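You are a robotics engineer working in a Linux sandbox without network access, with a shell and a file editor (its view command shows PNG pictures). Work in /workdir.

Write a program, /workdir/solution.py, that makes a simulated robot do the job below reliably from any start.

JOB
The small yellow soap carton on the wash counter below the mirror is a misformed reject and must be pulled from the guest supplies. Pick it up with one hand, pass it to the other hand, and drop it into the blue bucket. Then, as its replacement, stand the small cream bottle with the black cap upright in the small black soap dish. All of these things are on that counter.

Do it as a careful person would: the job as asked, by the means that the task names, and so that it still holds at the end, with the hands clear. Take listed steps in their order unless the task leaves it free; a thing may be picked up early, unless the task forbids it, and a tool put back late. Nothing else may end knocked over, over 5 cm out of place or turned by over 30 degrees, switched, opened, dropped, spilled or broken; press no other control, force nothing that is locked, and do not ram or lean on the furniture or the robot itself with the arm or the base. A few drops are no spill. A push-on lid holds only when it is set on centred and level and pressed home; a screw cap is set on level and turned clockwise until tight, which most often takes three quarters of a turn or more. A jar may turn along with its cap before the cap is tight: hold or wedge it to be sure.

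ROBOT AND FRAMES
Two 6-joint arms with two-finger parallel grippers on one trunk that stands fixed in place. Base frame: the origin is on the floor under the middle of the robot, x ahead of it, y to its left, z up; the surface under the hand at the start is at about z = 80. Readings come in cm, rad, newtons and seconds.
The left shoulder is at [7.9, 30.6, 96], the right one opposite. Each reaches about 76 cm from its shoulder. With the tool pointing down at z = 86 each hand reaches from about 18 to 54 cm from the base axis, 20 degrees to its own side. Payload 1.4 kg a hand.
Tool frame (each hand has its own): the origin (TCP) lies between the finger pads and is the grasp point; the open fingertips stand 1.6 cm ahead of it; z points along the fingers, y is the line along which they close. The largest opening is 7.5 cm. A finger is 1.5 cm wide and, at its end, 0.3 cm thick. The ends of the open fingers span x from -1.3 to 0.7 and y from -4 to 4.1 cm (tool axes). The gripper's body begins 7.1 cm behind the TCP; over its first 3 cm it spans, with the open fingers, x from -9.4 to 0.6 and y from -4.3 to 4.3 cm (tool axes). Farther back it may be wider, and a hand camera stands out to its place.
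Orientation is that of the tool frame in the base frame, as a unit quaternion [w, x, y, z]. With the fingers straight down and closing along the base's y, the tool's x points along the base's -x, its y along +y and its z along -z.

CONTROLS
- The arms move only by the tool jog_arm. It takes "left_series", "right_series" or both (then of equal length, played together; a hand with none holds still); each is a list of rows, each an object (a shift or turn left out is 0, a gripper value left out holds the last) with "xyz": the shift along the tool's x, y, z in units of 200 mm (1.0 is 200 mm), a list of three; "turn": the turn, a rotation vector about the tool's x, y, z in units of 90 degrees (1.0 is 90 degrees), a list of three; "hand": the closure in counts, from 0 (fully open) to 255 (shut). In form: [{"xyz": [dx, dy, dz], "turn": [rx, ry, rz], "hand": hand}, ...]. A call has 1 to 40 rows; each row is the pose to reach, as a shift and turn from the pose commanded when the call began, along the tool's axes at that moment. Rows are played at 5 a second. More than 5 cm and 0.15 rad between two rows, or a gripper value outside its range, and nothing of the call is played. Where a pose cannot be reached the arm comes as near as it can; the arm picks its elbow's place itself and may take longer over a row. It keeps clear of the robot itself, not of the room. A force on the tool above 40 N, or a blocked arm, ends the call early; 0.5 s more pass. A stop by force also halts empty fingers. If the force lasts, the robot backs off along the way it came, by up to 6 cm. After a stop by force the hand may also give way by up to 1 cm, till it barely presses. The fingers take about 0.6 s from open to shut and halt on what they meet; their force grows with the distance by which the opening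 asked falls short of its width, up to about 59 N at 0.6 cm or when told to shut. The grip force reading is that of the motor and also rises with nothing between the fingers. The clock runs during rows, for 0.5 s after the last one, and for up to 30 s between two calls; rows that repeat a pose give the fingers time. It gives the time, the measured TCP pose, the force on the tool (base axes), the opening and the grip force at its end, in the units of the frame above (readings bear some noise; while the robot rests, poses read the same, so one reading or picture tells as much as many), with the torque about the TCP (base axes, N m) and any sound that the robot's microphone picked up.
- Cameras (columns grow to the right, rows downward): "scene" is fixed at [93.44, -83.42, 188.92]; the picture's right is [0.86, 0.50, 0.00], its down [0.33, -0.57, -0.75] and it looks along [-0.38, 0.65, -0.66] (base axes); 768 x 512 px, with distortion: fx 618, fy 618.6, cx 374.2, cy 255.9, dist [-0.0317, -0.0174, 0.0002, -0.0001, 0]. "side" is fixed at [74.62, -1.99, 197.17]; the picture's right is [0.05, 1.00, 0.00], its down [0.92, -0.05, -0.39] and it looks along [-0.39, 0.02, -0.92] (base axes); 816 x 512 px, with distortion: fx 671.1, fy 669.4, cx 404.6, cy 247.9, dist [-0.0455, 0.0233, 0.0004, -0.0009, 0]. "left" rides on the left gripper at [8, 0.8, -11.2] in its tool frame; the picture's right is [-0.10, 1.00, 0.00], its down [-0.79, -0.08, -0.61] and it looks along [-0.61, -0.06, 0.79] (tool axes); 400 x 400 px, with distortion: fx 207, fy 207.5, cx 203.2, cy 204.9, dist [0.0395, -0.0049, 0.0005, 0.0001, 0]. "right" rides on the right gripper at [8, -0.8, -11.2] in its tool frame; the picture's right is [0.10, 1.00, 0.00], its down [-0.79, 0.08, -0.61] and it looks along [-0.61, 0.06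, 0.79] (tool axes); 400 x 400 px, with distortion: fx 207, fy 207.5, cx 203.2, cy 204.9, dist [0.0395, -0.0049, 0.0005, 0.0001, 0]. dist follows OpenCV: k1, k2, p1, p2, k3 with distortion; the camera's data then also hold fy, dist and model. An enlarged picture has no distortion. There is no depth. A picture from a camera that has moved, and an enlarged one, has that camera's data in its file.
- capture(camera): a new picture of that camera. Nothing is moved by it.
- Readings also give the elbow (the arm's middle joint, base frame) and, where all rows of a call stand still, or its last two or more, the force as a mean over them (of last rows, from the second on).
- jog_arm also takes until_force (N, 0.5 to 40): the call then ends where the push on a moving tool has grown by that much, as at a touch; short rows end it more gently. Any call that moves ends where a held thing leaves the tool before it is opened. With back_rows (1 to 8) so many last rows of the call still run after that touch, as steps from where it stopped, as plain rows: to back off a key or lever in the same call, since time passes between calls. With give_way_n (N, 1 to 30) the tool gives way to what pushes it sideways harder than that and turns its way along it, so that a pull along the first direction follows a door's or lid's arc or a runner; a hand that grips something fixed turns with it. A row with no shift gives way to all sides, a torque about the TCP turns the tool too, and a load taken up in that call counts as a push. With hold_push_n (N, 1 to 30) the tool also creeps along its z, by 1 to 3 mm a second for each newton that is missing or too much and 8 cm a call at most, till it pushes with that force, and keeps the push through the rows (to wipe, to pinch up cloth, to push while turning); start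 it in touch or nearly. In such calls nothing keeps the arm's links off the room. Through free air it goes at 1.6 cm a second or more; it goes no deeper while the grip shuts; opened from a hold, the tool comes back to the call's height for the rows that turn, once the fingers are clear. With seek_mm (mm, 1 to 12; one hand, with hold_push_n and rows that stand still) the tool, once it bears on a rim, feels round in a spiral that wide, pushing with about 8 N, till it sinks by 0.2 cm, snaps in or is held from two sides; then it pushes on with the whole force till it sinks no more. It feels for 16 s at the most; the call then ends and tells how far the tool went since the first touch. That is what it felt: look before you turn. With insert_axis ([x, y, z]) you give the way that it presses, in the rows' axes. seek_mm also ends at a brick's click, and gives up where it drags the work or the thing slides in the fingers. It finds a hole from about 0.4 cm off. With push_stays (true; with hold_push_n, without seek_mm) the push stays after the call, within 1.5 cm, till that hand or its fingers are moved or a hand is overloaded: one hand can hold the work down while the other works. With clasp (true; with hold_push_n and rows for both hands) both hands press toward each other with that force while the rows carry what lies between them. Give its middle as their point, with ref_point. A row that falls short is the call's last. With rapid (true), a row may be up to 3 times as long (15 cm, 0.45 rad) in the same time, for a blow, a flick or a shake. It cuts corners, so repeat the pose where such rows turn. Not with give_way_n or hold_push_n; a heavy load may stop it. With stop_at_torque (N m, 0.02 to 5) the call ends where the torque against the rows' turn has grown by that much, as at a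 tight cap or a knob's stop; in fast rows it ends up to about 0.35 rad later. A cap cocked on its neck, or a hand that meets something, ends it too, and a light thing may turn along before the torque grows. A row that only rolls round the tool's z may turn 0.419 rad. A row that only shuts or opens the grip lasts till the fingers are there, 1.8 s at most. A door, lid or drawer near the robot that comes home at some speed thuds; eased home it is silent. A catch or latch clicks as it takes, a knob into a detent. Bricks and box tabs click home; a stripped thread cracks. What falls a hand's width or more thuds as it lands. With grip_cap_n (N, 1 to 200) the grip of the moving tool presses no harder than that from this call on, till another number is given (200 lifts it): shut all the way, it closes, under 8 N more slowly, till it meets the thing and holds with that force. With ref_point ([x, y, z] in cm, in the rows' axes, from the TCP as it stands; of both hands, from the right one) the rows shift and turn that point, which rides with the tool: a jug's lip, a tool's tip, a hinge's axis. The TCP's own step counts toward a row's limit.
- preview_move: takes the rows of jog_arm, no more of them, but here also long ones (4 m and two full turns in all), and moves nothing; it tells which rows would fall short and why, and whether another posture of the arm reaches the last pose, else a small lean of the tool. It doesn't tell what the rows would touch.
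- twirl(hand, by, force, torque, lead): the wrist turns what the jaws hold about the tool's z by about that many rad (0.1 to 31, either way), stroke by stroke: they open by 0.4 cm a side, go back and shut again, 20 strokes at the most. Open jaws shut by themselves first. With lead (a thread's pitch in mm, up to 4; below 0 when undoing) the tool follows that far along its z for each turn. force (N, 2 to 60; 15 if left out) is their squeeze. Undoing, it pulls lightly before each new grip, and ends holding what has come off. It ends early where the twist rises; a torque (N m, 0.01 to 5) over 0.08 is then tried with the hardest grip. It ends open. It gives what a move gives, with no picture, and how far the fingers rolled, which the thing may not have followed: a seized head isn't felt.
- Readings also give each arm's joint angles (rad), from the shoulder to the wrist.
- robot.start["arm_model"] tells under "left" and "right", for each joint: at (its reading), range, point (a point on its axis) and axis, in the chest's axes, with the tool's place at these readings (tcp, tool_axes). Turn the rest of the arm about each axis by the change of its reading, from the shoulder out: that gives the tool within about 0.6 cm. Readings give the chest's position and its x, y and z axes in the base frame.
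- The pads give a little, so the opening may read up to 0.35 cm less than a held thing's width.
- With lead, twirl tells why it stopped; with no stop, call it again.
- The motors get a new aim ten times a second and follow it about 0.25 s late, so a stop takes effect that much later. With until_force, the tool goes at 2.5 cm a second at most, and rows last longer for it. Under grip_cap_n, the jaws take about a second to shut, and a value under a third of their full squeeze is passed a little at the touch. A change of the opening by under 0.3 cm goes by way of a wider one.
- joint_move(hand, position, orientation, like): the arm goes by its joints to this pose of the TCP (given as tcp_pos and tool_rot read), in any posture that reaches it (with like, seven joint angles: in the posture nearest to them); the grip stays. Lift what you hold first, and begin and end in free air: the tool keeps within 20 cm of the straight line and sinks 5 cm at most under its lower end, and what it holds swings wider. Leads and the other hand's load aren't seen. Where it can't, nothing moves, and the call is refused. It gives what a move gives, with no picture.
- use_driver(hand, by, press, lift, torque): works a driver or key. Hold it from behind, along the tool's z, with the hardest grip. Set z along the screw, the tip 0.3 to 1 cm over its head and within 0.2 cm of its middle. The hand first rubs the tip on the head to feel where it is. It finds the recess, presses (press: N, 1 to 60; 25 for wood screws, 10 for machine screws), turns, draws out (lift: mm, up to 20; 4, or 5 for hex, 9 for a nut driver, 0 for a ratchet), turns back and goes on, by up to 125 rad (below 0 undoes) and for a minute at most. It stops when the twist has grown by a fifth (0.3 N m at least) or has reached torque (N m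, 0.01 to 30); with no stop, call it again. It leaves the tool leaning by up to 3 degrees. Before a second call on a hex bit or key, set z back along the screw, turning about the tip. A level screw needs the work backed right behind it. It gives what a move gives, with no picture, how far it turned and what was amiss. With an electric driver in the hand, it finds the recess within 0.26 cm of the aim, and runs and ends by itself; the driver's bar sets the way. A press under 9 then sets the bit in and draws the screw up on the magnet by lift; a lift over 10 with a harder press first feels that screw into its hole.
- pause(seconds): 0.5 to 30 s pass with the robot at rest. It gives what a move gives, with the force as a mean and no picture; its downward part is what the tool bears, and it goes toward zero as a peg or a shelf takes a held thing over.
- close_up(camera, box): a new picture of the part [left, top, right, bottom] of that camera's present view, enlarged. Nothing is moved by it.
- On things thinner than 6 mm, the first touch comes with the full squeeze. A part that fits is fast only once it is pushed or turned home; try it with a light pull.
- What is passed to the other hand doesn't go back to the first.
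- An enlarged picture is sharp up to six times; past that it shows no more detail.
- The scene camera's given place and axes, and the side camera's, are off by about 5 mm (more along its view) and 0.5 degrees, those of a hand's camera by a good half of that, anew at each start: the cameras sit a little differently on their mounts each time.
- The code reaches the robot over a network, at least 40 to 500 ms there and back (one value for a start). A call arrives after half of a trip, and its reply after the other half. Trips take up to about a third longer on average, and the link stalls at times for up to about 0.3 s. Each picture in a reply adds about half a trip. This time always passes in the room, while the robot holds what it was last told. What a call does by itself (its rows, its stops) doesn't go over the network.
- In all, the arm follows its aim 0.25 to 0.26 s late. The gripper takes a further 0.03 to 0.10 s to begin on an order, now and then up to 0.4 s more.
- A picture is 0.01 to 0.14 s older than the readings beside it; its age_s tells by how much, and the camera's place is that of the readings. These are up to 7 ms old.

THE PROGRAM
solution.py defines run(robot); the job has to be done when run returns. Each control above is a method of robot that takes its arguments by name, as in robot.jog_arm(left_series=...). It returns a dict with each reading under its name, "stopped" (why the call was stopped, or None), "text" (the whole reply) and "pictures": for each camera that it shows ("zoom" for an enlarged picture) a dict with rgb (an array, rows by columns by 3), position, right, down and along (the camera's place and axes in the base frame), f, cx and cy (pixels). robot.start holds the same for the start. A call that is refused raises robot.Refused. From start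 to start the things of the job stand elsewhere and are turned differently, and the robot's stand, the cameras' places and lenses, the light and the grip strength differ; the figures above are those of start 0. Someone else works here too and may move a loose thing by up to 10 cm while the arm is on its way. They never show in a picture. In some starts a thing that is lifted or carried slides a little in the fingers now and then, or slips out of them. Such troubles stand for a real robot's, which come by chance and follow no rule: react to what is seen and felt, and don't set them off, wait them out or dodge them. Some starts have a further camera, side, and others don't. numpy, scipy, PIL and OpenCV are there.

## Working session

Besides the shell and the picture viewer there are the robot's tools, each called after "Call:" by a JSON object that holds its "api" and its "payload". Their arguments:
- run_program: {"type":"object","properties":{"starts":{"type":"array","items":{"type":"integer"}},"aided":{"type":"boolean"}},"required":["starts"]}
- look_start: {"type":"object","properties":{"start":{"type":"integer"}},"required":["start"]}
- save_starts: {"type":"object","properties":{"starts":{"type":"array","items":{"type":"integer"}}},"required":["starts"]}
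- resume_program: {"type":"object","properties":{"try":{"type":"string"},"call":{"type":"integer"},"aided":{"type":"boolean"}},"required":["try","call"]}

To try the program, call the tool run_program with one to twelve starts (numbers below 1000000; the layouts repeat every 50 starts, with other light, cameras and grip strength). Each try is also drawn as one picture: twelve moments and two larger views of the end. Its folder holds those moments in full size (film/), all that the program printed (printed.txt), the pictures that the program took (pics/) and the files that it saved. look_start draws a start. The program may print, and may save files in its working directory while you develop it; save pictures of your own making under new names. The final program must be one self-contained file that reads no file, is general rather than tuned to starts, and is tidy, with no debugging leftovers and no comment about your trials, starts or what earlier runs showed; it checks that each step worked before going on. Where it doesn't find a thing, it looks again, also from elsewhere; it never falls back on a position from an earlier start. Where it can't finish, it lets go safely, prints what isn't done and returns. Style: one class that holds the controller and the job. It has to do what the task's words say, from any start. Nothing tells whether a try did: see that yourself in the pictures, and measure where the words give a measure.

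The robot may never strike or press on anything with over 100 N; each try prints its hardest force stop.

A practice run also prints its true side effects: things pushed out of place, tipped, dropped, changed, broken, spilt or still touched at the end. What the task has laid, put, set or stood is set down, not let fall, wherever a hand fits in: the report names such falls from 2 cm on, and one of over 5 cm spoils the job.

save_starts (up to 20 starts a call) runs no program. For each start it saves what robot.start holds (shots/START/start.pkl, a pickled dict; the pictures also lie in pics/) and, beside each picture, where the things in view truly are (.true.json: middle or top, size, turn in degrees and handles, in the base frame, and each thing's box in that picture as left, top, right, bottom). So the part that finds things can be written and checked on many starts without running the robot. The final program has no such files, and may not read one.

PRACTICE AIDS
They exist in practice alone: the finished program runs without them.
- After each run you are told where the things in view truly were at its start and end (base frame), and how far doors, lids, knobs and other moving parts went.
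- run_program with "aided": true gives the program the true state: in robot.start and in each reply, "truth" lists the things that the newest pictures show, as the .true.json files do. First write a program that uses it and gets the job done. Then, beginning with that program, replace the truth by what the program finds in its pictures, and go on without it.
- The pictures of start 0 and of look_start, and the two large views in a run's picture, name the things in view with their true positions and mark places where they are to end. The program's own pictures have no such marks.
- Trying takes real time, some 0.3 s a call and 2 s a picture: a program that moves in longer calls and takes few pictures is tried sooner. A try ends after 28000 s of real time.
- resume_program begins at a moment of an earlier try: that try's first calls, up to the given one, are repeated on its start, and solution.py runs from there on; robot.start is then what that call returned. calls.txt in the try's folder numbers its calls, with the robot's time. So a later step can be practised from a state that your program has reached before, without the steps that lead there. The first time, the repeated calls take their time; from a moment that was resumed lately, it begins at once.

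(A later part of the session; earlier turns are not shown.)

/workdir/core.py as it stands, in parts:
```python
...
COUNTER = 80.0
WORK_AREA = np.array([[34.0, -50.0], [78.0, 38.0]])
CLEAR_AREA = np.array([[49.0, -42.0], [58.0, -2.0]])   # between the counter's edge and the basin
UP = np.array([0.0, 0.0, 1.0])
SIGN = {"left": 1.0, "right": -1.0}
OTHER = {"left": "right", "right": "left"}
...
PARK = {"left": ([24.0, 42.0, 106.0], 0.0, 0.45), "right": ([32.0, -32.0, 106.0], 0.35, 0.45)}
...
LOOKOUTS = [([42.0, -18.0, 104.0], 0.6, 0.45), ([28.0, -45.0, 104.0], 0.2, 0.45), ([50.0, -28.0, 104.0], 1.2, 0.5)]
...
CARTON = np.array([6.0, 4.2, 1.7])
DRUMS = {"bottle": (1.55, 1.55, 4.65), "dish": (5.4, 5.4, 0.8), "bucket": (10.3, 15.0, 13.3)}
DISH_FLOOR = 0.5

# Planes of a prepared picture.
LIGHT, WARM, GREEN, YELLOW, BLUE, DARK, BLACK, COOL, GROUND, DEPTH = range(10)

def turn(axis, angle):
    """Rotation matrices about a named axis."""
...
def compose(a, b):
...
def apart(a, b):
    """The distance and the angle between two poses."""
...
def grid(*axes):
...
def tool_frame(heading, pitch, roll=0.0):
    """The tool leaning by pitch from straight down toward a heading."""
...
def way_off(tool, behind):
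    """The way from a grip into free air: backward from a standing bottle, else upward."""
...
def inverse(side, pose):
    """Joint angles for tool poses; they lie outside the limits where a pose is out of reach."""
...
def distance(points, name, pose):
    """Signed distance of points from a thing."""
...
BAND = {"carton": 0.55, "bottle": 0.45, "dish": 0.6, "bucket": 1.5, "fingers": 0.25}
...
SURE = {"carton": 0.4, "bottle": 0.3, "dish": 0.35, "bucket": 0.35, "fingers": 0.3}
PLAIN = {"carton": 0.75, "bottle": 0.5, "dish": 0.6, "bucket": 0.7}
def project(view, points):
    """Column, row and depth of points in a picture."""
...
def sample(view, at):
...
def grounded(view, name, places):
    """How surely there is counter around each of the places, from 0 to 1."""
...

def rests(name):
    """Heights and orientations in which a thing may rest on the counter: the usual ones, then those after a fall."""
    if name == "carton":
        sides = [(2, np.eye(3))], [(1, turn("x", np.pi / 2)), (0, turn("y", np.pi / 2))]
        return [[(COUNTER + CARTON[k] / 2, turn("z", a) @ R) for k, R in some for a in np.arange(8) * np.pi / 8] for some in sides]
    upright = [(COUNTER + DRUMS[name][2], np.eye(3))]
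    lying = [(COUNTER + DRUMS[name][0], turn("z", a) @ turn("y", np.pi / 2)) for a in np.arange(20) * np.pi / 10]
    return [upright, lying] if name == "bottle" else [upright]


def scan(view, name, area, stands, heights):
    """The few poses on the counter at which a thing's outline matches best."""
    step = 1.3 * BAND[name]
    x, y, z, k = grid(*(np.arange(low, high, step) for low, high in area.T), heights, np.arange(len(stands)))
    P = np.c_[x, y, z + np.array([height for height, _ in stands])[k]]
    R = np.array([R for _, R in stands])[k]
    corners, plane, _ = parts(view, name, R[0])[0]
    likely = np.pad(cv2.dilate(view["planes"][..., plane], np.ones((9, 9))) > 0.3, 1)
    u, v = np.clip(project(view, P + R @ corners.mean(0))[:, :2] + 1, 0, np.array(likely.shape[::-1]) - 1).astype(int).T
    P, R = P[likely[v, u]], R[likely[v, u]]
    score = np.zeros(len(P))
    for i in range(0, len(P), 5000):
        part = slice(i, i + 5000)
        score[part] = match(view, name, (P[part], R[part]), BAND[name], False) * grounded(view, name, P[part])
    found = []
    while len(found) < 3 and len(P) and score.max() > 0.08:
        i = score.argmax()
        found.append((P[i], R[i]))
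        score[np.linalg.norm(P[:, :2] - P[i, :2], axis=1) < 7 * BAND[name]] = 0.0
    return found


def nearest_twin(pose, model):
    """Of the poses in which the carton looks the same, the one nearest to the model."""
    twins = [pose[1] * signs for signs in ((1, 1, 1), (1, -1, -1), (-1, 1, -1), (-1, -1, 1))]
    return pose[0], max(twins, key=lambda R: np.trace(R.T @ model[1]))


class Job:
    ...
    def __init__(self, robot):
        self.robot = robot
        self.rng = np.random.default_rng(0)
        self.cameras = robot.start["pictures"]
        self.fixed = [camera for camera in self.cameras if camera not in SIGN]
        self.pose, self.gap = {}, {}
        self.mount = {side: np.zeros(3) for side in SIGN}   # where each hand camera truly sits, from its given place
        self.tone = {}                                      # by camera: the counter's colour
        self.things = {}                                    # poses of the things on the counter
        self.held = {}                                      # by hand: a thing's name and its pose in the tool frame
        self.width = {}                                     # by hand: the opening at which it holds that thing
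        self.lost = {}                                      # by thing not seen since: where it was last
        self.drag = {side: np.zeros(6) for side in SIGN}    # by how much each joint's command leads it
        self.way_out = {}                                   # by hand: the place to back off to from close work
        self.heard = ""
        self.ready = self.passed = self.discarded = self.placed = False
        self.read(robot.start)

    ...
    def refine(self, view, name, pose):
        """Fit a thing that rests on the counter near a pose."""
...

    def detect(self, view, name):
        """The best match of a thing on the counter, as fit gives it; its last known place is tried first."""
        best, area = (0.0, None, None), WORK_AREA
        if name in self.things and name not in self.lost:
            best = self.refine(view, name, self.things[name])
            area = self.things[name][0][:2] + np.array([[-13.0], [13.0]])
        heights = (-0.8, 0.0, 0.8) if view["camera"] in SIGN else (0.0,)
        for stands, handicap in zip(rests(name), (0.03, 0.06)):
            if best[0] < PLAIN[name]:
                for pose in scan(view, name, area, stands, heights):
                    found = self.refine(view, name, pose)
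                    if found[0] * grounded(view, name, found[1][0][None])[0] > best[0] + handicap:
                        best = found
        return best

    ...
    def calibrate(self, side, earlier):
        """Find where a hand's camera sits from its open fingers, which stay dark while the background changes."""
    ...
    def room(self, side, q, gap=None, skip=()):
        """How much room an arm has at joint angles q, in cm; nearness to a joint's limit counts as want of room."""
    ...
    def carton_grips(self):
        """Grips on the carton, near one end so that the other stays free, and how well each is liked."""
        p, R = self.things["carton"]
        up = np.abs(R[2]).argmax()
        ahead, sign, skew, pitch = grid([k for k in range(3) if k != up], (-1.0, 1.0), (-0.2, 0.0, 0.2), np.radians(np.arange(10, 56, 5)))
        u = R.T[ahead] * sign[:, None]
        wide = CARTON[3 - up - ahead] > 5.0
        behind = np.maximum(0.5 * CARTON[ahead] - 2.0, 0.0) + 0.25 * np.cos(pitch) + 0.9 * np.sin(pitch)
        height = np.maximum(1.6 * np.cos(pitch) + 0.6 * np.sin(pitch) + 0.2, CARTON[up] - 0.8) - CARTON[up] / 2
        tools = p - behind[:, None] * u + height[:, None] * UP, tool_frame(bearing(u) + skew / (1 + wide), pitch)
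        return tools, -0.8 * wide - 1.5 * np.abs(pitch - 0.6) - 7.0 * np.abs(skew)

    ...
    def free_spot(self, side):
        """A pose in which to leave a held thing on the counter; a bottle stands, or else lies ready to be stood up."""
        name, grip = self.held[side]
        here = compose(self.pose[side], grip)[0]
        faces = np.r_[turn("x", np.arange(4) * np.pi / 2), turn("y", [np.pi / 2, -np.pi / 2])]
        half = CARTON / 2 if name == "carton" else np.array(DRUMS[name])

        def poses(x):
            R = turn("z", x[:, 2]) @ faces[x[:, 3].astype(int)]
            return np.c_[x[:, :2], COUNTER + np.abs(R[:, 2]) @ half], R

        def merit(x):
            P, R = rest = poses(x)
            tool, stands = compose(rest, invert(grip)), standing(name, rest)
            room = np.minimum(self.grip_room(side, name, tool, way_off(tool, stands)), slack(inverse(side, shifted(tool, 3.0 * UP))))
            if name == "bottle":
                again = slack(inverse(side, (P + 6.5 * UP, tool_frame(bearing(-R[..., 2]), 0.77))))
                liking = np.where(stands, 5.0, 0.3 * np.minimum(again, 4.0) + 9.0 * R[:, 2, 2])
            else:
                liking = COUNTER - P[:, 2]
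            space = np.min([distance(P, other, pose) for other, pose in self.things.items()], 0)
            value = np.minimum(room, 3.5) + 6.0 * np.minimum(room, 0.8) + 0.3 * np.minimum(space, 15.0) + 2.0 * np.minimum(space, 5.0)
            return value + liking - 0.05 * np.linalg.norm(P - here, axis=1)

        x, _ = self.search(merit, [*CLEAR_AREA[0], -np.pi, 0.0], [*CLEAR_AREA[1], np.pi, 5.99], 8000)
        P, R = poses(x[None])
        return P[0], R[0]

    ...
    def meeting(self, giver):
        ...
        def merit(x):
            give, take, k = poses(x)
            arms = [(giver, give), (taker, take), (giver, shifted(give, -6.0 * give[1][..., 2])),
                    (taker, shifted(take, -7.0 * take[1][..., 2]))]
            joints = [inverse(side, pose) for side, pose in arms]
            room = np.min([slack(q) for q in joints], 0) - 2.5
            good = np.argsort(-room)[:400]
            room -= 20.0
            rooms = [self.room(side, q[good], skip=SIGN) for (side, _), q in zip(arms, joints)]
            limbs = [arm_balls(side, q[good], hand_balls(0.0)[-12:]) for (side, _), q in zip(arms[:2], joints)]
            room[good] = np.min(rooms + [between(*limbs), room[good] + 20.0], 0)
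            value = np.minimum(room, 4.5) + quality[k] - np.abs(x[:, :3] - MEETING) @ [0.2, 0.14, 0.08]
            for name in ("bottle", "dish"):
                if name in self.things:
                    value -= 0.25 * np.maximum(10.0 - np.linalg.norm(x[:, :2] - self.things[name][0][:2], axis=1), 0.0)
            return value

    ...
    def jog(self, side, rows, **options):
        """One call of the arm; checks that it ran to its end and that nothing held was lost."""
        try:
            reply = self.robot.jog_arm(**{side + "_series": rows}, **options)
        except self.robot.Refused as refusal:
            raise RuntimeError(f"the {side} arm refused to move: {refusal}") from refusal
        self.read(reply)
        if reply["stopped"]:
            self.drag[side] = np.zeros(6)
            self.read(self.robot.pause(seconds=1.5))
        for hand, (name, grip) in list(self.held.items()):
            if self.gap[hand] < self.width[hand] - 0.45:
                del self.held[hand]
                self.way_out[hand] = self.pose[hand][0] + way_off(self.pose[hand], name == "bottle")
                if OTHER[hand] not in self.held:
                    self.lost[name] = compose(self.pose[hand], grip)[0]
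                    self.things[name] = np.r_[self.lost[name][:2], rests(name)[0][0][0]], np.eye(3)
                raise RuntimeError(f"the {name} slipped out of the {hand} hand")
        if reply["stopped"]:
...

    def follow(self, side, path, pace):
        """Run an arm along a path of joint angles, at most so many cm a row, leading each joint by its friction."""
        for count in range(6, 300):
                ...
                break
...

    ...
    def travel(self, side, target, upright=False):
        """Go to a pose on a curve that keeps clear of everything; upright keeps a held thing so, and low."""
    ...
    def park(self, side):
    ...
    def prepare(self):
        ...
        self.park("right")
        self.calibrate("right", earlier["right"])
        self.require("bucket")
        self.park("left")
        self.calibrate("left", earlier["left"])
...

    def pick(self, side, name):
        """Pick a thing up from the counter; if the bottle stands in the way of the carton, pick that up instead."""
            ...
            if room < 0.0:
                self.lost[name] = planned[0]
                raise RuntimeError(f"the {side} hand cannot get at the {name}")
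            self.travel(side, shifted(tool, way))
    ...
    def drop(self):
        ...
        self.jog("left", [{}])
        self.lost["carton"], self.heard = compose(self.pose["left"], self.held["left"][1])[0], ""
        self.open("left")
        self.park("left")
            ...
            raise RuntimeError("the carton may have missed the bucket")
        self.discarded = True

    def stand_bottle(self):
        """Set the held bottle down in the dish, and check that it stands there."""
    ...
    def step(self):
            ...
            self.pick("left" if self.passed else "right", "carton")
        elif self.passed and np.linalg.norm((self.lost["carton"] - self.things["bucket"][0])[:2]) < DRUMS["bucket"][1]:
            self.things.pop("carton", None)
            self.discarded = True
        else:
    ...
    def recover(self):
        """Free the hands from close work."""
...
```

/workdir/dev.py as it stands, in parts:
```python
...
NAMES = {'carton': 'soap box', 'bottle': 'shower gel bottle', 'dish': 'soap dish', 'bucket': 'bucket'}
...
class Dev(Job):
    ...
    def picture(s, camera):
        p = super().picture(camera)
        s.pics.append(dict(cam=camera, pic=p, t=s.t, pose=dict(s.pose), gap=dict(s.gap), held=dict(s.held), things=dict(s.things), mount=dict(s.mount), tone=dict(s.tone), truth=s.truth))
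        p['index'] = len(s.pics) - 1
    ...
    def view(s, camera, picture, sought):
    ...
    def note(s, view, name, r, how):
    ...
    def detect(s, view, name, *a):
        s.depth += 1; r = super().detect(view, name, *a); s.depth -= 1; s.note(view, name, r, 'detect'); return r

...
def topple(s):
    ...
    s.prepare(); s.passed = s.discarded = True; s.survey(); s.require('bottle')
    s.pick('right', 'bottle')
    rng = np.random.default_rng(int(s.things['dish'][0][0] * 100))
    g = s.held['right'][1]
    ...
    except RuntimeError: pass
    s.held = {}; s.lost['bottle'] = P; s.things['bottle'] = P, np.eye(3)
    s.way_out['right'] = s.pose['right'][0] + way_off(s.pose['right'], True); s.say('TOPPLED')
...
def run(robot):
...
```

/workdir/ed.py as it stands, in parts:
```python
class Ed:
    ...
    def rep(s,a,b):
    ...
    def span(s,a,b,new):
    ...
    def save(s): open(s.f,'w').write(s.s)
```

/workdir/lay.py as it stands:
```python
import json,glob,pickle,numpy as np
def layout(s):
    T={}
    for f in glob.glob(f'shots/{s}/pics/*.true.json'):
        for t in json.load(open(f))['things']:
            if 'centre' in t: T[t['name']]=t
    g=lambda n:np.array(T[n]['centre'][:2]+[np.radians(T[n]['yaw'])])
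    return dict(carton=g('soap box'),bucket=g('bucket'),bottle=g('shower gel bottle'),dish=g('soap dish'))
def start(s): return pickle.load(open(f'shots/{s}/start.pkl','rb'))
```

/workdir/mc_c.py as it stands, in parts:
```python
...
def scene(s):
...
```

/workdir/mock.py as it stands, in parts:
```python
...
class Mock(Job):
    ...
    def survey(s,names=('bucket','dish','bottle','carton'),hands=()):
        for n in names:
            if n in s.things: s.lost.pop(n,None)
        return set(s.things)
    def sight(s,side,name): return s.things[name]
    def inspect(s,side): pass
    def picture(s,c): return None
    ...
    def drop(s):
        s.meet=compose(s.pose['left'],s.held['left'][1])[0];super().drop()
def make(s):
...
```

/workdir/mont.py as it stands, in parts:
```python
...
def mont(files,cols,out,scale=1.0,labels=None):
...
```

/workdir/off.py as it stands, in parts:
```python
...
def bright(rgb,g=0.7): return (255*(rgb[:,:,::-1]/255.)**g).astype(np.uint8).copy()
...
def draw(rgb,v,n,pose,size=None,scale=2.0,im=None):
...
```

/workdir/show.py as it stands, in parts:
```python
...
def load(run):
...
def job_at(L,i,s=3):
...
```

```bash
cd /workdir && cp core.py core_v2.py && cat ed.py off.py mc_c.py && python - <<'E'
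from mc_c import *
for s in range(20):
    j=scene(s);print(s,j.edge,{n:(p[0][:2]-[j.edge,0]).round().astype(int).tolist() for n,p in j.things.items()}, 'side' in j.cameras)
E
ls runs
```

```text
class Ed:
    def __init__(s,f='core.py'): s.f=f; s.s=open(f).read()
    def rep(s,a,b):
        assert s.s.count(a)>=1,a
        s.s=s.s.replace(a,b)
    def span(s,a,b,new):
        i=s.s.index(a);k=s.s.index(b,i+1);s.s=s.s[:i]+new+s.s[k:]
    def save(s): open(s.f,'w').write(s.s)
import importlib, core, pickle, time, sys
from core import *
from lay import layout, start
from mont import mont
np.set_printoptions(precision=2,suppress=True,linewidth=200)
def bright(rgb,g=0.7): return (255*(rgb[:,:,::-1]/255.)**g).astype(np.uint8).copy()
class Fake:
    def __init__(s,st): s.start=st
def undist(p):
    K=np.array([[p['f'],0,p['cx']],[0,p['fy'],p['cy']],[0,0,1]]);K2=K.copy();K2[1,1]=p['f']
    q=dict(p);q['rgb']=cv2.undistort(p['rgb'],K,p['dist'],None,K2);return q
def draw(rgb,v,n,pose,size=None,scale=2.0,im=None):
    if im is None: im=cv2.resize(bright(rgb),None,fx=scale,fy=scale,interpolation=cv2.INTER_CUBIC)
    for part in parts(v,n,pose[1]):
        at,_=outline(project(v,pose[0][None,None]+part[0]@pose[1].T),28,64)
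        for u in (at[0,:,:2]+0.5)*scale-0.5: cv2.circle(im,(int(round(u[0])),int(round(u[1]))),1,(0,0,255),-1)
    if size is None: return im
    h=int(size*scale/2); c=np.clip(((project(v,pose[0])[:2]+0.5)*scale).astype(int),0,im.shape[1::-1])
    im=cv2.copyMakeBorder(im,h,h,h,h,0)
    return im[c[1]:c[1]+2*h,c[0]:c[0]+2*h]
NAMES={'carton':'soap box','bottle':'shower gel bottle','dish':'soap dish','bucket':'bucket'}
def true_pose(truth,n):
    for t in truth or []:
        if t['name']==NAMES[n] and 'centre' in t: return np.array(t['centre'])+[0,0,0.15*(n=='bottle')+0.05*(n=='carton')],turn('z',np.radians(t['yaw']))
from off import *
def scene(s):
    st=start(s);j=Job(Fake(st));T=pickle.load(open(f'shots/{s}/start.pkl','rb'))
    import json,glob
    tr=json.load(open(glob.glob(f'shots/{s}/pics/*scene.true.json')[0]));tr=tr if isinstance(tr,list) else tr['things']
    for n in NAMES: j.things[n]=true_pose(tr,n)
    for n in ('bucket','dish','bottle'): j.things[n]=j.things[n][0],np.eye(3)
    for side in SIGN: j.pose[side]=np.array(PARK[side][0]),tool_frame(*PARK[side][1:])
    edge=[t for t in tr if t['name']=='towel ring'];j.edge=edge[0]['centre'][0]+4 if edge else 40
    return j
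def moved(j,name,rng,lo=5,hi=10):
    rad=dict(carton=3.6,bottle=1.6,dish=5.4,bucket=11.5)
    while 1:
        a=rng.uniform(0,6.283);p=j.things[name][0]+rng.uniform(lo,hi)*np.array([np.cos(a),np.sin(a),0])
        if j.edge+rad[name]+1<p[0]<j.edge+27-rad[name]+1.5 and all(np.linalg.norm((p-q[0])[:2])>rad[name]+rad[n]+1.5 for n,q in j.things.items() if n!=name):
            return p,turn('z',rng.normal()*.1*(name=='carton'))@j.things[name][1]
if __name__=='__main__':
    rng=np.random.default_rng(0);name=sys.argv[1];res=[]
    for s in range(20):
        j=scene(s)
        if name=='bottle': del j.things['carton']
        home=j.things[name]
        for k in range(25):
            j.things[name]=home;j.things[name]=moved(j,name,rng)
            t,w,m=getattr(j,name+'_grip')('right');i=m.argmax();tool=t[0][i],t[1][i]
            r=float(j.grip_room('right',name,tool,w[i]))
            keep=dict(j.things);j.things={n:p for n,p in keep.items() if n!='bottle' or name=='bottle'}
            t2,w2,m2=getattr(j,name+'_grip')('right');i=m2.argmax();r2=float(j.grip_room('right',name,(t2[0][i],t2[1][i]),w2[i]));j.things=keep
            res.append((r,r2))
            if r2<.5: print(s,j.things[name][0][:2],'yaw %.0f'%np.degrees(np.arctan2(*j.things[name][1][[1,0],0])),'room %.1f'%r2,'bucket',np.linalg.norm((j.things[name][0]-j.things['bucket'][0])[:2]).round(0),end=' | ')
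    res=np.array(res);print();print('share <0.5',(res<.5).mean(0),'<1.5',(res<1.5).mean(0))
0 35.0 {'carton': [12, -5], 'bottle': [18, -13], 'dish': [13, -29], 'bucket': [15, 18]} True
1 40.0 {'carton': [14, -4], 'bottle': [25, -10], 'dish': [7, -33], 'bucket': [12, 17]} True
2 40.0 {'carton': [9, 2], 'bottle': [18, 0], 'dish': [21, -30], 'bucket': [17, 22]} True
3 40.0 {'carton': [14, -9], 'bottle': [24, -1], 'dish': [17, -34], 'bucket': [21, 20]} True
4 40.0 {'carton': [4, -12], 'bottle': [21, -10], 'dish': [17, -34], 'bucket': [18, 16]} True
5 40.0 {'carton': [14, -4], 'bottle': [10, 2], 'dish': [19, -19], 'bucket': [14, 24]} True
6 40.0 {'carton': [11, -2], 'bottle': [21, 2], 'dish': [17, -35], 'bucket': [11, 22]} True
7 35.0 {'carton': [8, 2], 'bottle': [26, -9], 'dish': [13, -26], 'bucket': [19, 22]} True
8 40.0 {'carton': [12, -8], 'bottle': [25, -4], 'dish': [6, -23], 'bucket': [21, 20]} True
9 45.0 {'carton': [5, -19], 'bottle': [27, -6], 'dish': [12, -32], 'bucket': [19, 20]} True
10 45.0 {'carton': [5, -23], 'bottle': [24, -8], 'dish': [19, -35], 'bucket': [15, 13]} True
11 40.0 {'carton': [10, -13], 'bottle': [24, -8], 'dish': [22, -18], 'bucket': [15, 13]} True
12 35.0 {'carton': [4, -25], 'bottle': [21, -12], 'dish': [10, -38], 'bucket': [13, 12]} True
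13 35.0 {'carton': [8, -6], 'bottle': [16, -10], 'dish': [10, -29], 'bucket': [16, 17]} True
14 40.0 {'carton': [5, -15], 'bottle': [19, -13], 'dish': [14, -29], 'bucket': [16, 16]} True
15 40.0 {'carton': [6, -22], 'bottle': [26, -6], 'dish': [24, -20], 'bucket': [18, 13]} True
16 35.0 {'carton': [15, 2], 'bottle': [27, -4], 'dish': [10, -21], 'bucket': [16, 26]} True
17 40.0 {'carton': [18, 4], 'bottle': [23, -10], 'dish': [11, -21], 'bucket': [17, 24]} True
18 45.0 {'carton': [8, 0], 'bottle': [16, -2], 'dish': [14, -22], 'bucket': [13, 19]} True
19 40.0 {'carton': [23, -8], 'bottle': [24, 7], 'dish': [6, -21], 'bucket': [20, 29]} True
002_start3
003_start3
004_start0
004_start3
005_start10
005_start14
005_start17
005_start4
005_start8
005_start9
006_start3
007_start3
007_start9
008_start0
008_start1
008_start12
008_start3
009_start1
009_start2
009_start4
009_start5
009_start6
009_start7
009_start8
009_start9
010_start10
010_start11
010_start13
010_start14
```

```bash
cd /workdir && python - <<'E'
from ed import *
e=Ed()
e.rep('''WORK_AREA = np.array([[34.0, -50.0], [78.0, 38.0]])
CLEAR_AREA = np.array([[49.0, -42.0], [58.0, -2.0]])   # between the counter's edge and the basin
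''','''WORK_AREA = np.array([[32.0, -50.0], [78.0, 38.0]])
''')
e.rep('''DISH_FLOOR = 0.5
''','''DISH_FLOOR = 0.5
UPRIGHT = 2                                            # which of a thing's axes is vertical as it usually rests
FALLEN = {"carton": (1, 0), "bottle": (0,)}            # and which may be after a fall
''')
e.span('def rests(name):','def scan(','''def counter_edge(view):
    """How far ahead the counter begins."""
    steps = np.arange(26.0, 56.0, 0.5)
    x, y = grid(steps, np.arange(-46.0, 0.0, 2.0))
    at = project(view, np.c_[x, y, 0 * x + COUNTER]).reshape(len(steps), -1, 3)
    there = sample(view, at)
    seen = there[..., DEPTH] > at[..., 2]
    ground = (there[..., GROUND] * seen).sum(1) / (seen.sum(1) + 1e-6)
    return steps[np.convolve(ground, np.repeat([1.0, -1.0], 8), "valid").argmax() + 6]


def rests(name, up):
    """The height and the orientations in which a thing rests on the counter with that axis of it vertical."""
    face = (turn("y", np.pi / 2), turn("x", np.pi / 2), np.eye(3))[up]
    if name == "carton":
        return COUNTER + CARTON[up] / 2, turn("z", np.arange(8) * np.pi / 8) @ face
    return COUNTER + DRUMS[name][up], turn("z", np.arange(1 if up == UPRIGHT else 20) * np.pi / 10) @ face


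def vertical(pose):
    return np.abs(pose[1][2]).argmax()


''')
e.span('def scan(','    corners, plane, _ = parts','''def scan(view, name, area, up):
    """The few poses on the counter at which a thing's outline matches best."""
    height, turns = rests(name, up)
    heights = height + np.array([-0.8, 0.0, 0.8] if view["camera"] in SIGN else [0.0])
    x, y, z, k = grid(*(np.arange(low, high, 1.3 * BAND[name]) for low, high in area.T), heights, np.arange(len(turns)))
    P, R = np.c_[x, y, z], turns[k]
''')
e.rep('''        self.lost = {}                                      # by thing not seen since: where it was last
''','''        self.lost = set()                                   # things that are not where they were
        self.edge = WORK_AREA[0, 0]                         # where the counter begins
''')
e.span('    def detect(self','    def inspect(','''    def detect(self, view, name, reach):
        """Matches of a thing on the counter, as fit gives them, best first.

        A thing whose place is known is sought within reach of it, and any other all over the counter.
        """
        area = np.array([[self.edge - 1.0, WORK_AREA[0, 1]], [self.edge + 34.0, WORK_AREA[1, 1]]])
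        found, ups = [], (UPRIGHT, *FALLEN.get(name, ())) if name in self.lost else (UPRIGHT,)
        if name in self.things and name not in self.lost:
            known = self.things[name]
            found, ups = [self.refine(view, name, known)], (vertical(known),)
            area = np.clip(known[0][:2] + np.array([[-reach], [reach]]), *area)
        for up in ups:
            if not any(score > PLAIN[name] for score, _, _ in found):
                for pose in scan(view, name, area, up):
                    score, seen, level = self.refine(view, name, pose)
                    found.append((score * grounded(view, name, seen[0][None])[0] - 0.03, seen, level))
        return sorted(found, key=lambda result: -result[0])

    def survey(self, names=("bucket", "dish", "bottle", "carton"), hands=()):
        """Bring the places of the things on the counter up to date; returns the names of those seen."""
        pictures = {camera: self.picture(camera) for camera in [*self.fixed, *hands]}
        away = [name for name, _ in self.held.values()] + ["carton"] * self.discarded
        seen = set()
        for name in [name for name in names if name not in away]:
            support, pose = consensus([self.detect(self.view(camera, picture, name), name, 13.0)
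                                       for camera, picture in pictures.items()])
            if support < SURE[name]:
                continue
            if name in self.things and name not in self.lost:
                if apart(pose, self.things[name])[0] < 3.0:
                    pose = self.things[name]
                elif support < SURE[name] + 0.12:
                    continue
            self.things[name] = pose
            self.lost.discard(name)
            seen.add(name)
        return seen

    def find(self, name):
        """Whether a thing is on the counter, looking also from elsewhere if need be."""
        if name not in self.lost and name in self.survey():
            return True
        self.lost.add(name)
        if "left" not in self.held and self.ready:
            self.park("left")
        for position, heading, pitch in [PARK["right"]] + LOOKOUTS:
            pose = np.array(position), tool_frame(heading, pitch)
            if self.room("right", inverse("right", pose)) > 3.0:
                self.travel("right", pose)
                if self.survey([name], ["right"]):
                    return True
        return False

    def require(self, name):
        if not self.find(name):
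            raise LookupError(f"the {name} is nowhere to be seen")

    def sight(self, side, name):
        """A thing on the counter as a hand's camera sees it; moving to that pose cancels the arm's own errors."""
        old = self.things[name]
        self.lost.discard(name)
        score, seen, level = self.detect(self.view(side, self.picture(side), name), name, 4.5)[0]
        if score < SURE[name] * (1.4 if name == "carton" else 1.0):
            self.lost.add(name)
            raise RuntimeError(f"the {side} hand does not see the {name} where it was")
        if name == "carton":
            seen, level = nearest_twin(seen, old), nearest_twin(level, old)
        self.things[name] = level
        return seen

''')
e.rep('''def nearest_twin(''','''def consensus(matches):
    """The pose on which the matches of several pictures agree best, and how strongly they support it."""
    best = 0.0, None
    for score, _, (p, R) in (result for found in matches for result in found):
        near = [[(s, pose[0]) for s, _, pose in found if np.linalg.norm(pose[0] - p) < 3.0] for found in matches]
        scores, places = zip(*(some[0] for some in near if some))
        weights = np.maximum(np.array(scores) - 0.2, 1e-6)
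        support = score + 0.6 * (weights.sum() - weights.max())
        if support > best[0]:
            best = support, (np.r_[np.average(places, 0, weights)[:2], p[2]], R)
    return best


def nearest_twin(''')
e.rep('''        up = np.abs(R[2]).argmax()
        ahead, sign''','''        up = vertical((p, R))
        ahead, sign''')
e.rep('''[*CLEAR_AREA[0], -np.pi, 0.0], [*CLEAR_AREA[1], np.pi, 5.99], 8000)''','''[self.edge + 8.0, -42.0, -np.pi, 0.0], [self.edge + 21.0, -2.0, np.pi, 5.99], 8000)''')
e.rep('''        for hand, (name, grip) in list(self.held.items()):
            if self.gap[hand] < self.width[hand] - 0.45:
                del self.held[hand]
                self.way_out[hand] = self.pose[hand][0] + way_off(self.pose[hand], name == "bottle")
                if OTHER[hand] not in self.held:
                    self.lost[name] = compose(self.pose[hand], grip)[0]
                    self.things[name] = np.r_[self.lost[name][:2], rests(name)[0][0][0]], np.eye(3)
                raise''','''        for hand, (name, _) in list(self.held.items()):
            if self.gap[hand] < self.width[hand] - 0.45:
                self.way_out[hand] = self.pose[hand][0] + way_off(self.pose[hand], name == "bottle")
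                self.lose(hand)
                raise''')
e.rep('''    def follow(self''','''    def lose(self, side):
        """Note that a thing has left a hand; unless the other hand holds it, it is somewhere below."""
        name, grip = self.held.pop(side)
        if OTHER[side] not in self.held:
            self.things[name] = np.r_[compose(self.pose[side], grip)[0][:2], rests(name, UPRIGHT)[0]], np.eye(3)
            self.lost.add(name)

    def follow(self''')
e.rep('''                self.lost[name] = planned[0]
''','''                self.lost.add(name)
''')
e.rep('''        self.lost["carton"], self.heard = compose(self.pose["left"], self.held["left"][1])[0], ""
''','''        self.heard = ""
        self.lose("left")
''')
e.rep('''        self.discarded = True

    def stand_bottle''','''        del self.things["carton"]
        self.discarded = True

    def stand_bottle''')
e.rep('''np.linalg.norm((self.lost["carton"] - self.things["bucket"][0])[:2]) < DRUMS["bucket"][1]:
            self.things.pop("carton", None)
''','''distance(self.things["carton"][0] + 25.0 * UP, "bucket", self.things["bucket"]) < 0.0:
            del self.things["carton"]
''')
e.rep('''        self.calibrate("right", earlier["right"])
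''','''        self.calibrate("right", earlier["right"])
        self.edge = np.mean([counter_edge(self.view(camera, self.picture(camera), "bucket")) for camera in self.fixed])
''')
e.rep('[0.2, 0.14, 0.08]','[0.2, 0.14, 0.2]')
e.save()
e=Ed('dev.py')
e.rep('''s.note(view, name, r, 'detect'); return r''','''s.note(view, name, r[0] if r else (0, None, None), 'detect'); return r''')
e.rep('''s.held = {}; s.lost['bottle'] = P;''','''s.held = {}; s.lost.add('bottle');''')
e.rep('''    s.pick('right', 'bottle')
''','''    while 'right' not in s.held:
        try: s.recover(); s.require('bottle'); s.pick('right', 'bottle')
        except RuntimeError: pass
''')
e.rep("tone=dict(s.tone), truth","tone=dict(s.tone), lost=set(s.lost), edge=s.edge, truth")
e.save()
e=Ed('mock.py'); e.rep("s.lost.pop(n,None)","s.lost.discard(n)")
e.rep("""        for n in names:
            if n in s.things""","""        if getattr(s,'gone',0) and 'carton' in s.lost: return set(s.things)-{'carton'}
        for n in names:
            if n in s.things""")
e.rep("super().drop()","s.gone=1;super().drop()")
e.save()
E
cat > t_survey.py <<'E'
"""offline: survey in 'lost' mode on logged picture groups, against truth"""
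from show import *
from mc_c import scene
from multiprocessing import Pool
name=sys.argv[1];mode=sys.argv[2]
def one(run):
    L=load('runs/'+run);s=int(run.split('start')[1]);edge=scene(s).edge;out=[];P=L['pics'];i=0
    while i<len(P):
        if P[i]['cam']!='scene': i+=1;continue
        k=i+1
        while k<len(P) and P[k]['t']==P[i]['t'] and P[k]['cam']!='scene' and P[k]['cam'] not in [p['cam'] for p in P[i:k]]: k+=1
        G=P[i:k];j,_=job_at(L,i,s);i0=i;i=k
        T=[t for p in G for t in (p['truth'] or []) if t['name']==NAMES[name] and 'centre' in t]
        if not T or name in [h[0] for h in j.held.values()] or 'bucket' not in j.things: continue
        T=T[0];c=np.array(T['centre'])
        if c[2]>86.5 or np.linalg.norm((c-j.things['bucket'][0])[:2])<11: continue
        if mode=='lying' and abs(T['tilt'])<45: continue
        j.edge=edge;j.lost={name};j.things.pop(name,None)
        M=[j.detect(j.view(p['cam'],p['pic'],name),name,13) for p in G]
        row=f'{run} #{i0} tilt {T["tilt"]:.0f} '
        for p,m in zip(G,M):
            tr=[r[0] for r in m if np.linalg.norm(r[2][0]-c)<3.2];fa=[r[0] for r in m if np.linalg.norm(r[2][0]-c)>=3.2]
            row+=f'{p["cam"][:2]} {max(tr+[0]):.2f}/{max(fa+[0]):.2f} '
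        for MM in (M,[m for p,m in zip(G,M) if p['cam']!='side']):
            sup,pose=consensus(MM)
            row+=f'| {sup:.2f} '+(f'e{np.linalg.norm(pose[0]-c):.1f} up{vertical(pose)} ' if pose else '')
        out.append(row)
    return out
if __name__=='__main__':
    import os
    runs=sorted(r for r in os.listdir('runs') if any(r.startswith(a) for a in sys.argv[3].split(',')))
    with Pool(2) as pool:
        for o in pool.map(one,runs,1): print('\n'.join(o))
E
export OMP_NUM_THREADS=1 OPENBLAS_NUM_THREADS=1 MALLOC_TRIM_THRESHOLD_=1000000000 MALLOC_MMAP_THRESHOLD_=1000000000
time python t_survey.py bottle lying 008,009,010
```

```text
008_start12 #44 tilt 111 sc 0.00/0.17 si 0.34/0.26 | 0.34 e2.2 up2 | 0.17 e27.2 up0 
008_start12 #46 tilt 111 sc 0.26/0.18 si 0.33/0.26 ri 0.16/0.47 | 0.47 e23.5 up0 | 0.47 e23.5 up0 
008_start12 #49 tilt 111 sc 0.30/0.30 si 0.33/0.26 ri 0.00/0.46 | 0.46 e28.1 up0 | 0.46 e28.1 up0 
008_start12 #58 tilt 111 sc 0.21/0.27 si 0.32/0.26 | 0.36 e2.9 up2 | 0.27 e4.3 up2 
008_start12 #60 tilt 111 sc 0.29/0.30 si 0.32/0.26 ri 0.00/0.49 | 0.49 e27.1 up0 | 0.49 e27.1 up0 
008_start12 #67 tilt 111 sc 0.15/0.18 si 0.31/0.26 | 0.31 e2.2 up2 | 0.18 e6.9 up0 
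008_start12 #69 tilt 111 sc 0.26/0.18 si 0.33/0.26 ri 0.00/0.46 | 0.46 e23.8 up0 | 0.46 e23.8 up0 
008_start12 #72 tilt 111 sc 0.21/0.15 si 0.33/0.26 | 0.33 e2.1 up2 | 0.21 e2.5 up0 
008_start12 #74 tilt 111 sc 0.24/0.18 si 0.32/0.26 ri 0.18/0.48 | 0.48 e23.7 up0 | 0.48 e23.7 up0 
008_start12 #79 tilt 111 sc 0.27/0.21 si 0.31/0.26 | 0.31 e2.2 up2 | 0.27 e2.2 up0 
008_start12 #81 tilt 111 sc 0.30/0.29 si 0.34/0.27 ri 0.00/0.48 | 0.48 e28.3 up0 | 0.48 e28.3 up0 









010_start10 #17 tilt 90 sc 0.44/0.29 si 0.00/0.51 ri 0.36/0.30 | 0.53 e0.3 up0 | 0.53 e0.3 up0 
010_start10 #20 tilt 90 sc 0.42/0.29 si 0.20/0.49 ri 0.31/0.19 | 0.49 e0.2 up0 | 0.49 e0.2 up0 
010_start10 #23 tilt 90 sc 0.41/0.29 si 0.00/0.22 ri 0.47/0.52 | 0.60 e0.8 up0 | 0.60 e0.8 up0 
010_start10 #32 tilt 90 sc 0.43/0.29 si 0.28/0.37 | 0.48 e0.9 up0 | 0.43 e1.0 up0 
010_start10 #34 tilt 90 sc 0.44/0.30 si 0.00/0.24 ri 0.35/0.24 | 0.53 e0.3 up0 | 0.53 e0.3 up0 
010_start10 #37 tilt 90 sc 0.48/0.23 si 0.00/0.26 ri 0.35/0.24 | 0.57 e0.3 up0 | 0.57 e0.3 up0 
010_start10 #46 tilt 90 sc 0.51/0.30 si 0.13/0.36 | 0.51 e0.4 up0 | 0.51 e0.4 up0 
010_start10 #48 tilt 90 sc 0.50/0.24 si 0.00/0.26 ri 0.48/0.29 | 0.67 e0.1 up0 | 0.67 e0.1 up0 

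010_start13 #17 tilt 83 sc 0.46/0.22 si 0.39/0.21 ri 0.39/0.31 | 0.69 e0.6 up0 | 0.58 e0.7 up0 
010_start13 #20 tilt 83 sc 0.39/0.21 si 0.00/0.23 ri 0.45/0.16 | 0.56 e1.0 up0 | 0.56 e1.0 up0 
010_start13 #25 tilt 83 sc 0.53/0.30 si 0.00/0.23 | 0.53 e1.9 up0 | 0.53 e1.9 up0 
010_start13 #27 tilt 83 sc 0.47/0.24 si 0.00/0.22 ri 0.45/0.38 | 0.62 e0.7 up0 | 0.62 e0.7 up0 
010_start13 #30 tilt 83 sc 0.00/0.23 si 0.21/0.23 ri 0.51/0.38 | 0.52 e0.9 up0 | 0.51 e0.9 up0 
010_start13 #38 tilt 90 sc 0.00/0.43 si 0.27/0.23 | 0.43 e5.3 up2 | 0.43 e5.3 up2 
010_start13 #40 tilt 90 sc 0.29/0.48 si 0.00/0.19 ri 0.54/0.42 | 0.59 e0.8 up0 | 0.59 e0.8 up0 
010_start13 #43 tilt 90 sc 0.37/0.45 si 0.00/0.21 ri 0.48/0.40 | 0.64 e0.8 up0 | 0.64 e0.8 up0 
010_start13 #49 tilt 90 sc 0.35/0.50 si 0.00/0.22 | 0.50 e3.2 up2 | 0.50 e3.2 up2 
010_start13 #51 tilt 90 sc 0.43/0.47 si 0.22/0.25 ri 0.00/0.49 | 0.49 e24.7 up0 | 0.49 e24.7 up0 
010_start13 #54 tilt 90 sc 0.00/0.35 si 0.24/0.22 ri 0.50/0.34 | 0.52 e0.3 up0 | 0.50 e0.3 up0 
010_start13 #57 tilt 90 sc 0.37/0.45 si 0.00/0.20 ri 0.49/0.45 | 0.64 e0.8 up0 | 0.64 e0.8 up0 
010_start13 #63 tilt 90 sc 0.00/0.51 si 0.00/0.19 | 0.51 e3.2 up2 | 0.51 e3.2 up2 
010_start13 #65 tilt 90 sc 0.00/0.50 si 0.00/0.21 ri 0.54/0.40 | 0.72 e0.9 up0 | 0.72 e0.9 up0 
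010_start13 #68 tilt 90 sc 0.38/0.42 si 0.00/0.21 ri 0.50/0.40 | 0.63 e0.8 up0 | 0.63 e0.8 up0 
010_start13 #74 tilt 90 sc 0.35/0.49 si 0.00/0.20 | 0.49 e3.2 up2 | 0.49 e3.2 up2 
010_start13 #76 tilt 90 sc 0.43/0.47 si 0.00/0.24 ri 0.51/0.48 | 0.65 e0.7 up0 | 0.65 e0.7 up0 
010_start13 #79 tilt 90 sc 0.38/0.48 si 0.00/0.20 ri 0.49/0.39 | 0.66 e0.8 up0 | 0.66 e0.8 up0 
010_start13 #85 tilt 90 sc 0.00/0.50 si 0.00/0.18 | 0.50 e3.2 up2 | 0.50 e3.2 up2 
010_start13 #87 tilt 90 sc 0.44/0.47 si 0.22/0.22 ri 0.00/0.47 | 0.47 e20.0 up0 | 0.47 e20.0 up0 
010_start13 #90 tilt 90 sc 0.37/0.42 si 0.00/0.18 ri 0.50/0.39 | 0.63 e0.8 up0 | 0.63 e0.8 up0 
010_start13 #96 tilt 90 sc 0.00/0.50 si 0.00/0.20 | 0.50 e3.2 up2 | 0.50 e3.2 up2 
010_start13 #98 tilt 90 sc 0.44/0.47 si 0.24/0.21 ri 0.48/0.49 | 0.64 e0.5 up0 | 0.62 e0.6 up0 
010_start13 #101 tilt 90 sc 0.37/0.48 si 0.00/0.24 ri 0.49/0.42 | 0.66 e0.7 up0 | 0.66 e0.7 up0 
010_start13 #107 tilt 90 sc 0.32/0.49 si 0.00/0.21 | 0.49 e3.2 up2 | 0.49 e3.2 up2 
010_start13 #109 tilt 90 sc 0.44/0.46 si 0.22/0.25 ri 0.00/0.48 | 0.48 e24.3 up0 | 0.48 e24.3 up0 
010_start13 #112 tilt 90 sc 0.38/0.41 si 0.00/0.21 ri 0.50/0.41 | 0.62 e0.7 up0 | 0.62 e0.7 up0 
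010_start13 #118 tilt 90 sc 0.00/0.50 si 0.00/0.22 | 0.50 e3.2 up2 | 0.50 e3.2 up2 
010_start13 #120 tilt 90 sc 0.43/0.47 si 0.21/0.23 ri 0.51/0.40 | 0.65 e0.7 up0 | 0.64 e0.7 up0 
010_start13 #123 tilt 90 sc 0.38/0.46 si 0.00/0.22 ri 0.49/0.39 | 0.65 e0.8 up0 | 0.65 e0.8 up0 
010_start13 #129 tilt 90 sc 0.31/0.50 si 0.00/0.20 | 0.50 e3.2 up2 | 0.50 e3.2 up2 
010_start13 #131 tilt 90 sc 0.44/0.47 si 0.23/0.21 ri 0.48/0.47 | 0.65 e0.7 up0 | 0.63 e0.7 up0 
010_start13 #134 tilt 90 sc 0.37/0.41 si 0.00/0.22 ri 0.50/0.38 | 0.62 e0.7 up0 | 0.62 e0.7 up0 
010_start13 #140 tilt 90 sc 0.36/0.49 si 0.00/0.19 | 0.49 e3.2 up2 | 0.49 e3.2 up2 
010_start13 #142 tilt 90 sc 0.44/0.47 si 0.23/0.25 ri 0.00/0.48 | 0.48 e19.8 up0 | 0.48 e19.8 up0 
010_start13 #145 tilt 90 sc 0.32/0.41 si 0.00/0.22 ri 0.49/0.40 | 0.62 e0.7 up0 | 0.62 e0.7 up0 
010_start13 #151 tilt 90 sc 0.35/0.49 si 0.00/0.22 | 0.49 e3.2 up2 | 0.49 e3.2 up2 
010_start13 #153 tilt 90 sc 0.43/0.48 si 0.00/0.22 ri 0.50/0.45 | 0.64 e0.6 up0 | 0.64 e0.6 up0 
010_start13 #156 tilt 90 sc 0.38/0.47 si 0.00/0.16 ri 0.49/0.43 | 0.65 e0.8 up0 | 0.65 e0.8 up0 
010_start14 #17 tilt 90 sc 0.16/0.24 si 0.30/0.43 ri 0.43/0.34 | 0.43 e2.9 up0 | 0.43 e2.9 up0 
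010_start14 #20 tilt 90 sc 0.24/0.23 si 0.37/0.40 ri 0.00/0.46 | 0.46 e20.9 up0 | 0.46 e20.9 up0 
010_start14 #23 tilt 90 sc 0.00/0.15 si 0.21/0.19 ri 0.47/0.49 | 0.49 e26.7 up0 | 0.49 e26.7 up0 
010_start14 #31 tilt 90 sc 0.00/0.16 si 0.30/0.17 | 0.30 e1.1 up0 | 0.16 e30.0 up0 
010_start14 #33 tilt 90 sc 0.00/0.17 si 0.24/0.23 ri 0.46/0.28 | 0.49 e0.2 up0 | 0.46 e0.2 up0 
010_start14 #36 tilt 90 sc 0.00/0.17 si 0.26/0.17 ri 0.49/0.45 | 0.52 e0.3 up0 | 0.49 e0.5 up0 
010_start14 #42 tilt 90 sc 0.00/0.17 si 0.30/0.17 | 0.30 e1.1 up0 | 0.17 e7.6 up0 
010_start14 #44 tilt 90 sc 0.18/0.24 si 0.31/0.42 ri 0.42/0.34 | 0.49 e1.6 up0 | 0.42 e2.4 up0 
010_start14 #47 tilt 90 sc 0.24/0.24 si 0.37/0.41 ri 0.00/0.49 | 0.49 e23.8 up0 | 0.49 e23.8 up0 
010_start14 #50 tilt 90 sc 0.00/0.18 si 0.21/0.18 ri 0.49/0.48 | 0.49 e0.4 up0 | 0.49 e0.4 up0 
010_start14 #57 tilt 90 sc 0.00/0.16 si 0.30/0.18 | 0.30 e1.1 up0 | 0.16 e29.8 up0 
010_start14 #59 tilt 90 sc 0.00/0.21 si 0.22/0.22 ri 0.46/0.29 | 0.48 e0.1 up0 | 0.46 e0.1 up0 
010_start14 #62 tilt 90 sc 0.00/0.18 si 0.25/0.18 ri 0.50/0.41 | 0.53 e0.4 up0 | 0.50 e0.6 up0 
010_start14 #72 tilt 90 sc 0.00/0.16 si 0.46/0.21 | 0.46 e0.5 up0 | 0.16 e30.1 up0 
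010_start14 #74 tilt 90 sc 0.00/0.16 si 0.00/0.21 ri 0.39/0.26 | 0.39 e0.6 up0 | 0.39 e0.6 up0 
010_start14 #80 tilt 90 sc 0.00/0.17 si 0.00/0.20 | 0.20 e26.3 up0 | 0.17 e29.7 up0 
010_start14 #82 tilt 90 sc 0.00/0.15 si 0.45/0.22 ri 0.49/0.24 | 0.64 e1.2 up0 | 0.49 e1.7 up0 
010_start14 #85 tilt 90 sc 0.00/0.16 si 0.00/0.21 ri 0.41/0.21 | 0.41 e0.6 up0 | 0.41 e0.6 up0 
010_start14 #93 tilt 90 sc 0.00/0.20 si 0.00/0.21 | 0.21 e37.5 up0 | 0.20 e29.2 up0 
010_start14 #95 tilt 90 sc 0.00/0.15 si 0.45/0.22 ri 0.49/0.25 | 0.64 e1.4 up0 | 0.49 e1.9 up0 
010_start14 #98 tilt 90 sc 0.00/0.16 si 0.00/0.22 ri 0.41/0.29 | 0.41 e0.6 up0 | 0.41 e0.6 up0 
010_start14 #107 tilt 180 sc 0.00/0.15 si 0.28/0.26 | 0.28 e0.6 up2 | 0.15 e28.1 up0 
010_start14 #109 tilt 180 sc 0.25/0.27 si 0.30/0.28 ri 0.30/0.36 | 0.40 e0.8 up2 | 0.37 e3.9 up0 
010_start14 #119 tilt 180 sc 0.00/0.16 si 0.00/0.22 | 0.22 e35.9 up0 | 0.16 e26.0 up0 
010_start14 #121 tilt 180 sc 0.00/0.15 si 0.68/0.13 ri 0.00/0.39 | 0.68 e0.4 up2 | 0.39 e7.3 up0 
010_start14 #124 tilt 180 sc 0.00/0.17 si 0.67/0.18 ri 0.00/0.42 | 0.67 e0.4 up2 | 0.42 e6.6 up0 
010_start14 #127 tilt 90 sc 0.00/0.16 si 0.00/0.22 ri 0.37/0.24 | 0.37 e1.0 up0 | 0.37 e1.0 up0 
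010_start14 #130 tilt 90 sc 0.00/0.17 si 0.00/0.23 ri 0.35/0.39 | 0.39 e3.7 up0 | 0.39 e3.7 up0 
010_start14 #133 tilt 90 sc 0.00/0.16 si 0.00/0.22 ri 0.53/0.22 | 0.53 e0.5 up0 | 0.53 e0.5 up0 
010_start14 #177 tilt 110 sc 0.39/0.31 si 0.41/0.35 ri 0.26/0.41 | 0.56 e1.3 up0 | 0.41 e4.5 up0 
010_start14 #180 tilt 110 sc 0.00/0.16 si 0.00/0.26 ri 0.00/0.42 | 0.42 e15.9 up0 | 0.42 e15.9 up0 
010_start14 #183 tilt 110 sc 0.39/0.31 si 0.41/0.35 ri 0.27/0.37 | 0.56 e1.3 up0 | 0.39 e1.8 up0 
real	9m7.595s
user	16m43.518s
sys	0m2.633s
```

```bash
cd /workdir && export OMP_NUM_THREADS=1 OPENBLAS_NUM_THREADS=1 MALLOC_TRIM_THRESHOLD_=1000000000 MALLOC_MMAP_THRESHOLD_=1000000000 && cat > t_fp.py <<'E'
from show import *
from mc_c import scene
ims=[];lab=[]
for run,i in [('008_start12',48),('010_start13',53),('010_start13',42),('010_start14',22),('010_start10',25),('010_start10',18),('010_start13',40),('010_start14',17)]:
    L=load('runs/'+run);s=int(run.split('start')[1]);j,p=job_at(L,i,s);j.edge=scene(s).edge;j.lost={'bottle'};j.things.pop('bottle',None)
    v=j.view(p['cam'],p['pic'],'bottle');M=j.detect(v,'bottle',13)[:3];rgb=p['pic']['rgb']
    sc=1.0 if p['cam'] in SIGN else 1.5
    im=cv2.resize(bright(rgb),None,fx=sc,fy=sc,interpolation=cv2.INTER_CUBIC)
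    for m in M: draw(rgb,v,'bottle',m[1],None,sc,im)
    if sc>1:
        T=[t for t in p['truth'] if t['name']==NAMES['bottle']];c=(project(v,np.array(T[0]['centre']) if T else M[0][1][0])[:2]*sc).astype(int);im=cv2.copyMakeBorder(im,200,200,200,200,0)[c[1]:c[1]+400,c[0]:c[0]+400]
    ims.append(im);lab.append(f'{run[4:]} {p["cam"]} '+' '.join(f'{m[0]:.2f}' for m in M))
mont(ims,4,'v/m1.png',1,lab)
E
time python t_fp.py
```

```text
real	0m53.987s
user	0m54.029s
sys	0m1.073s
```

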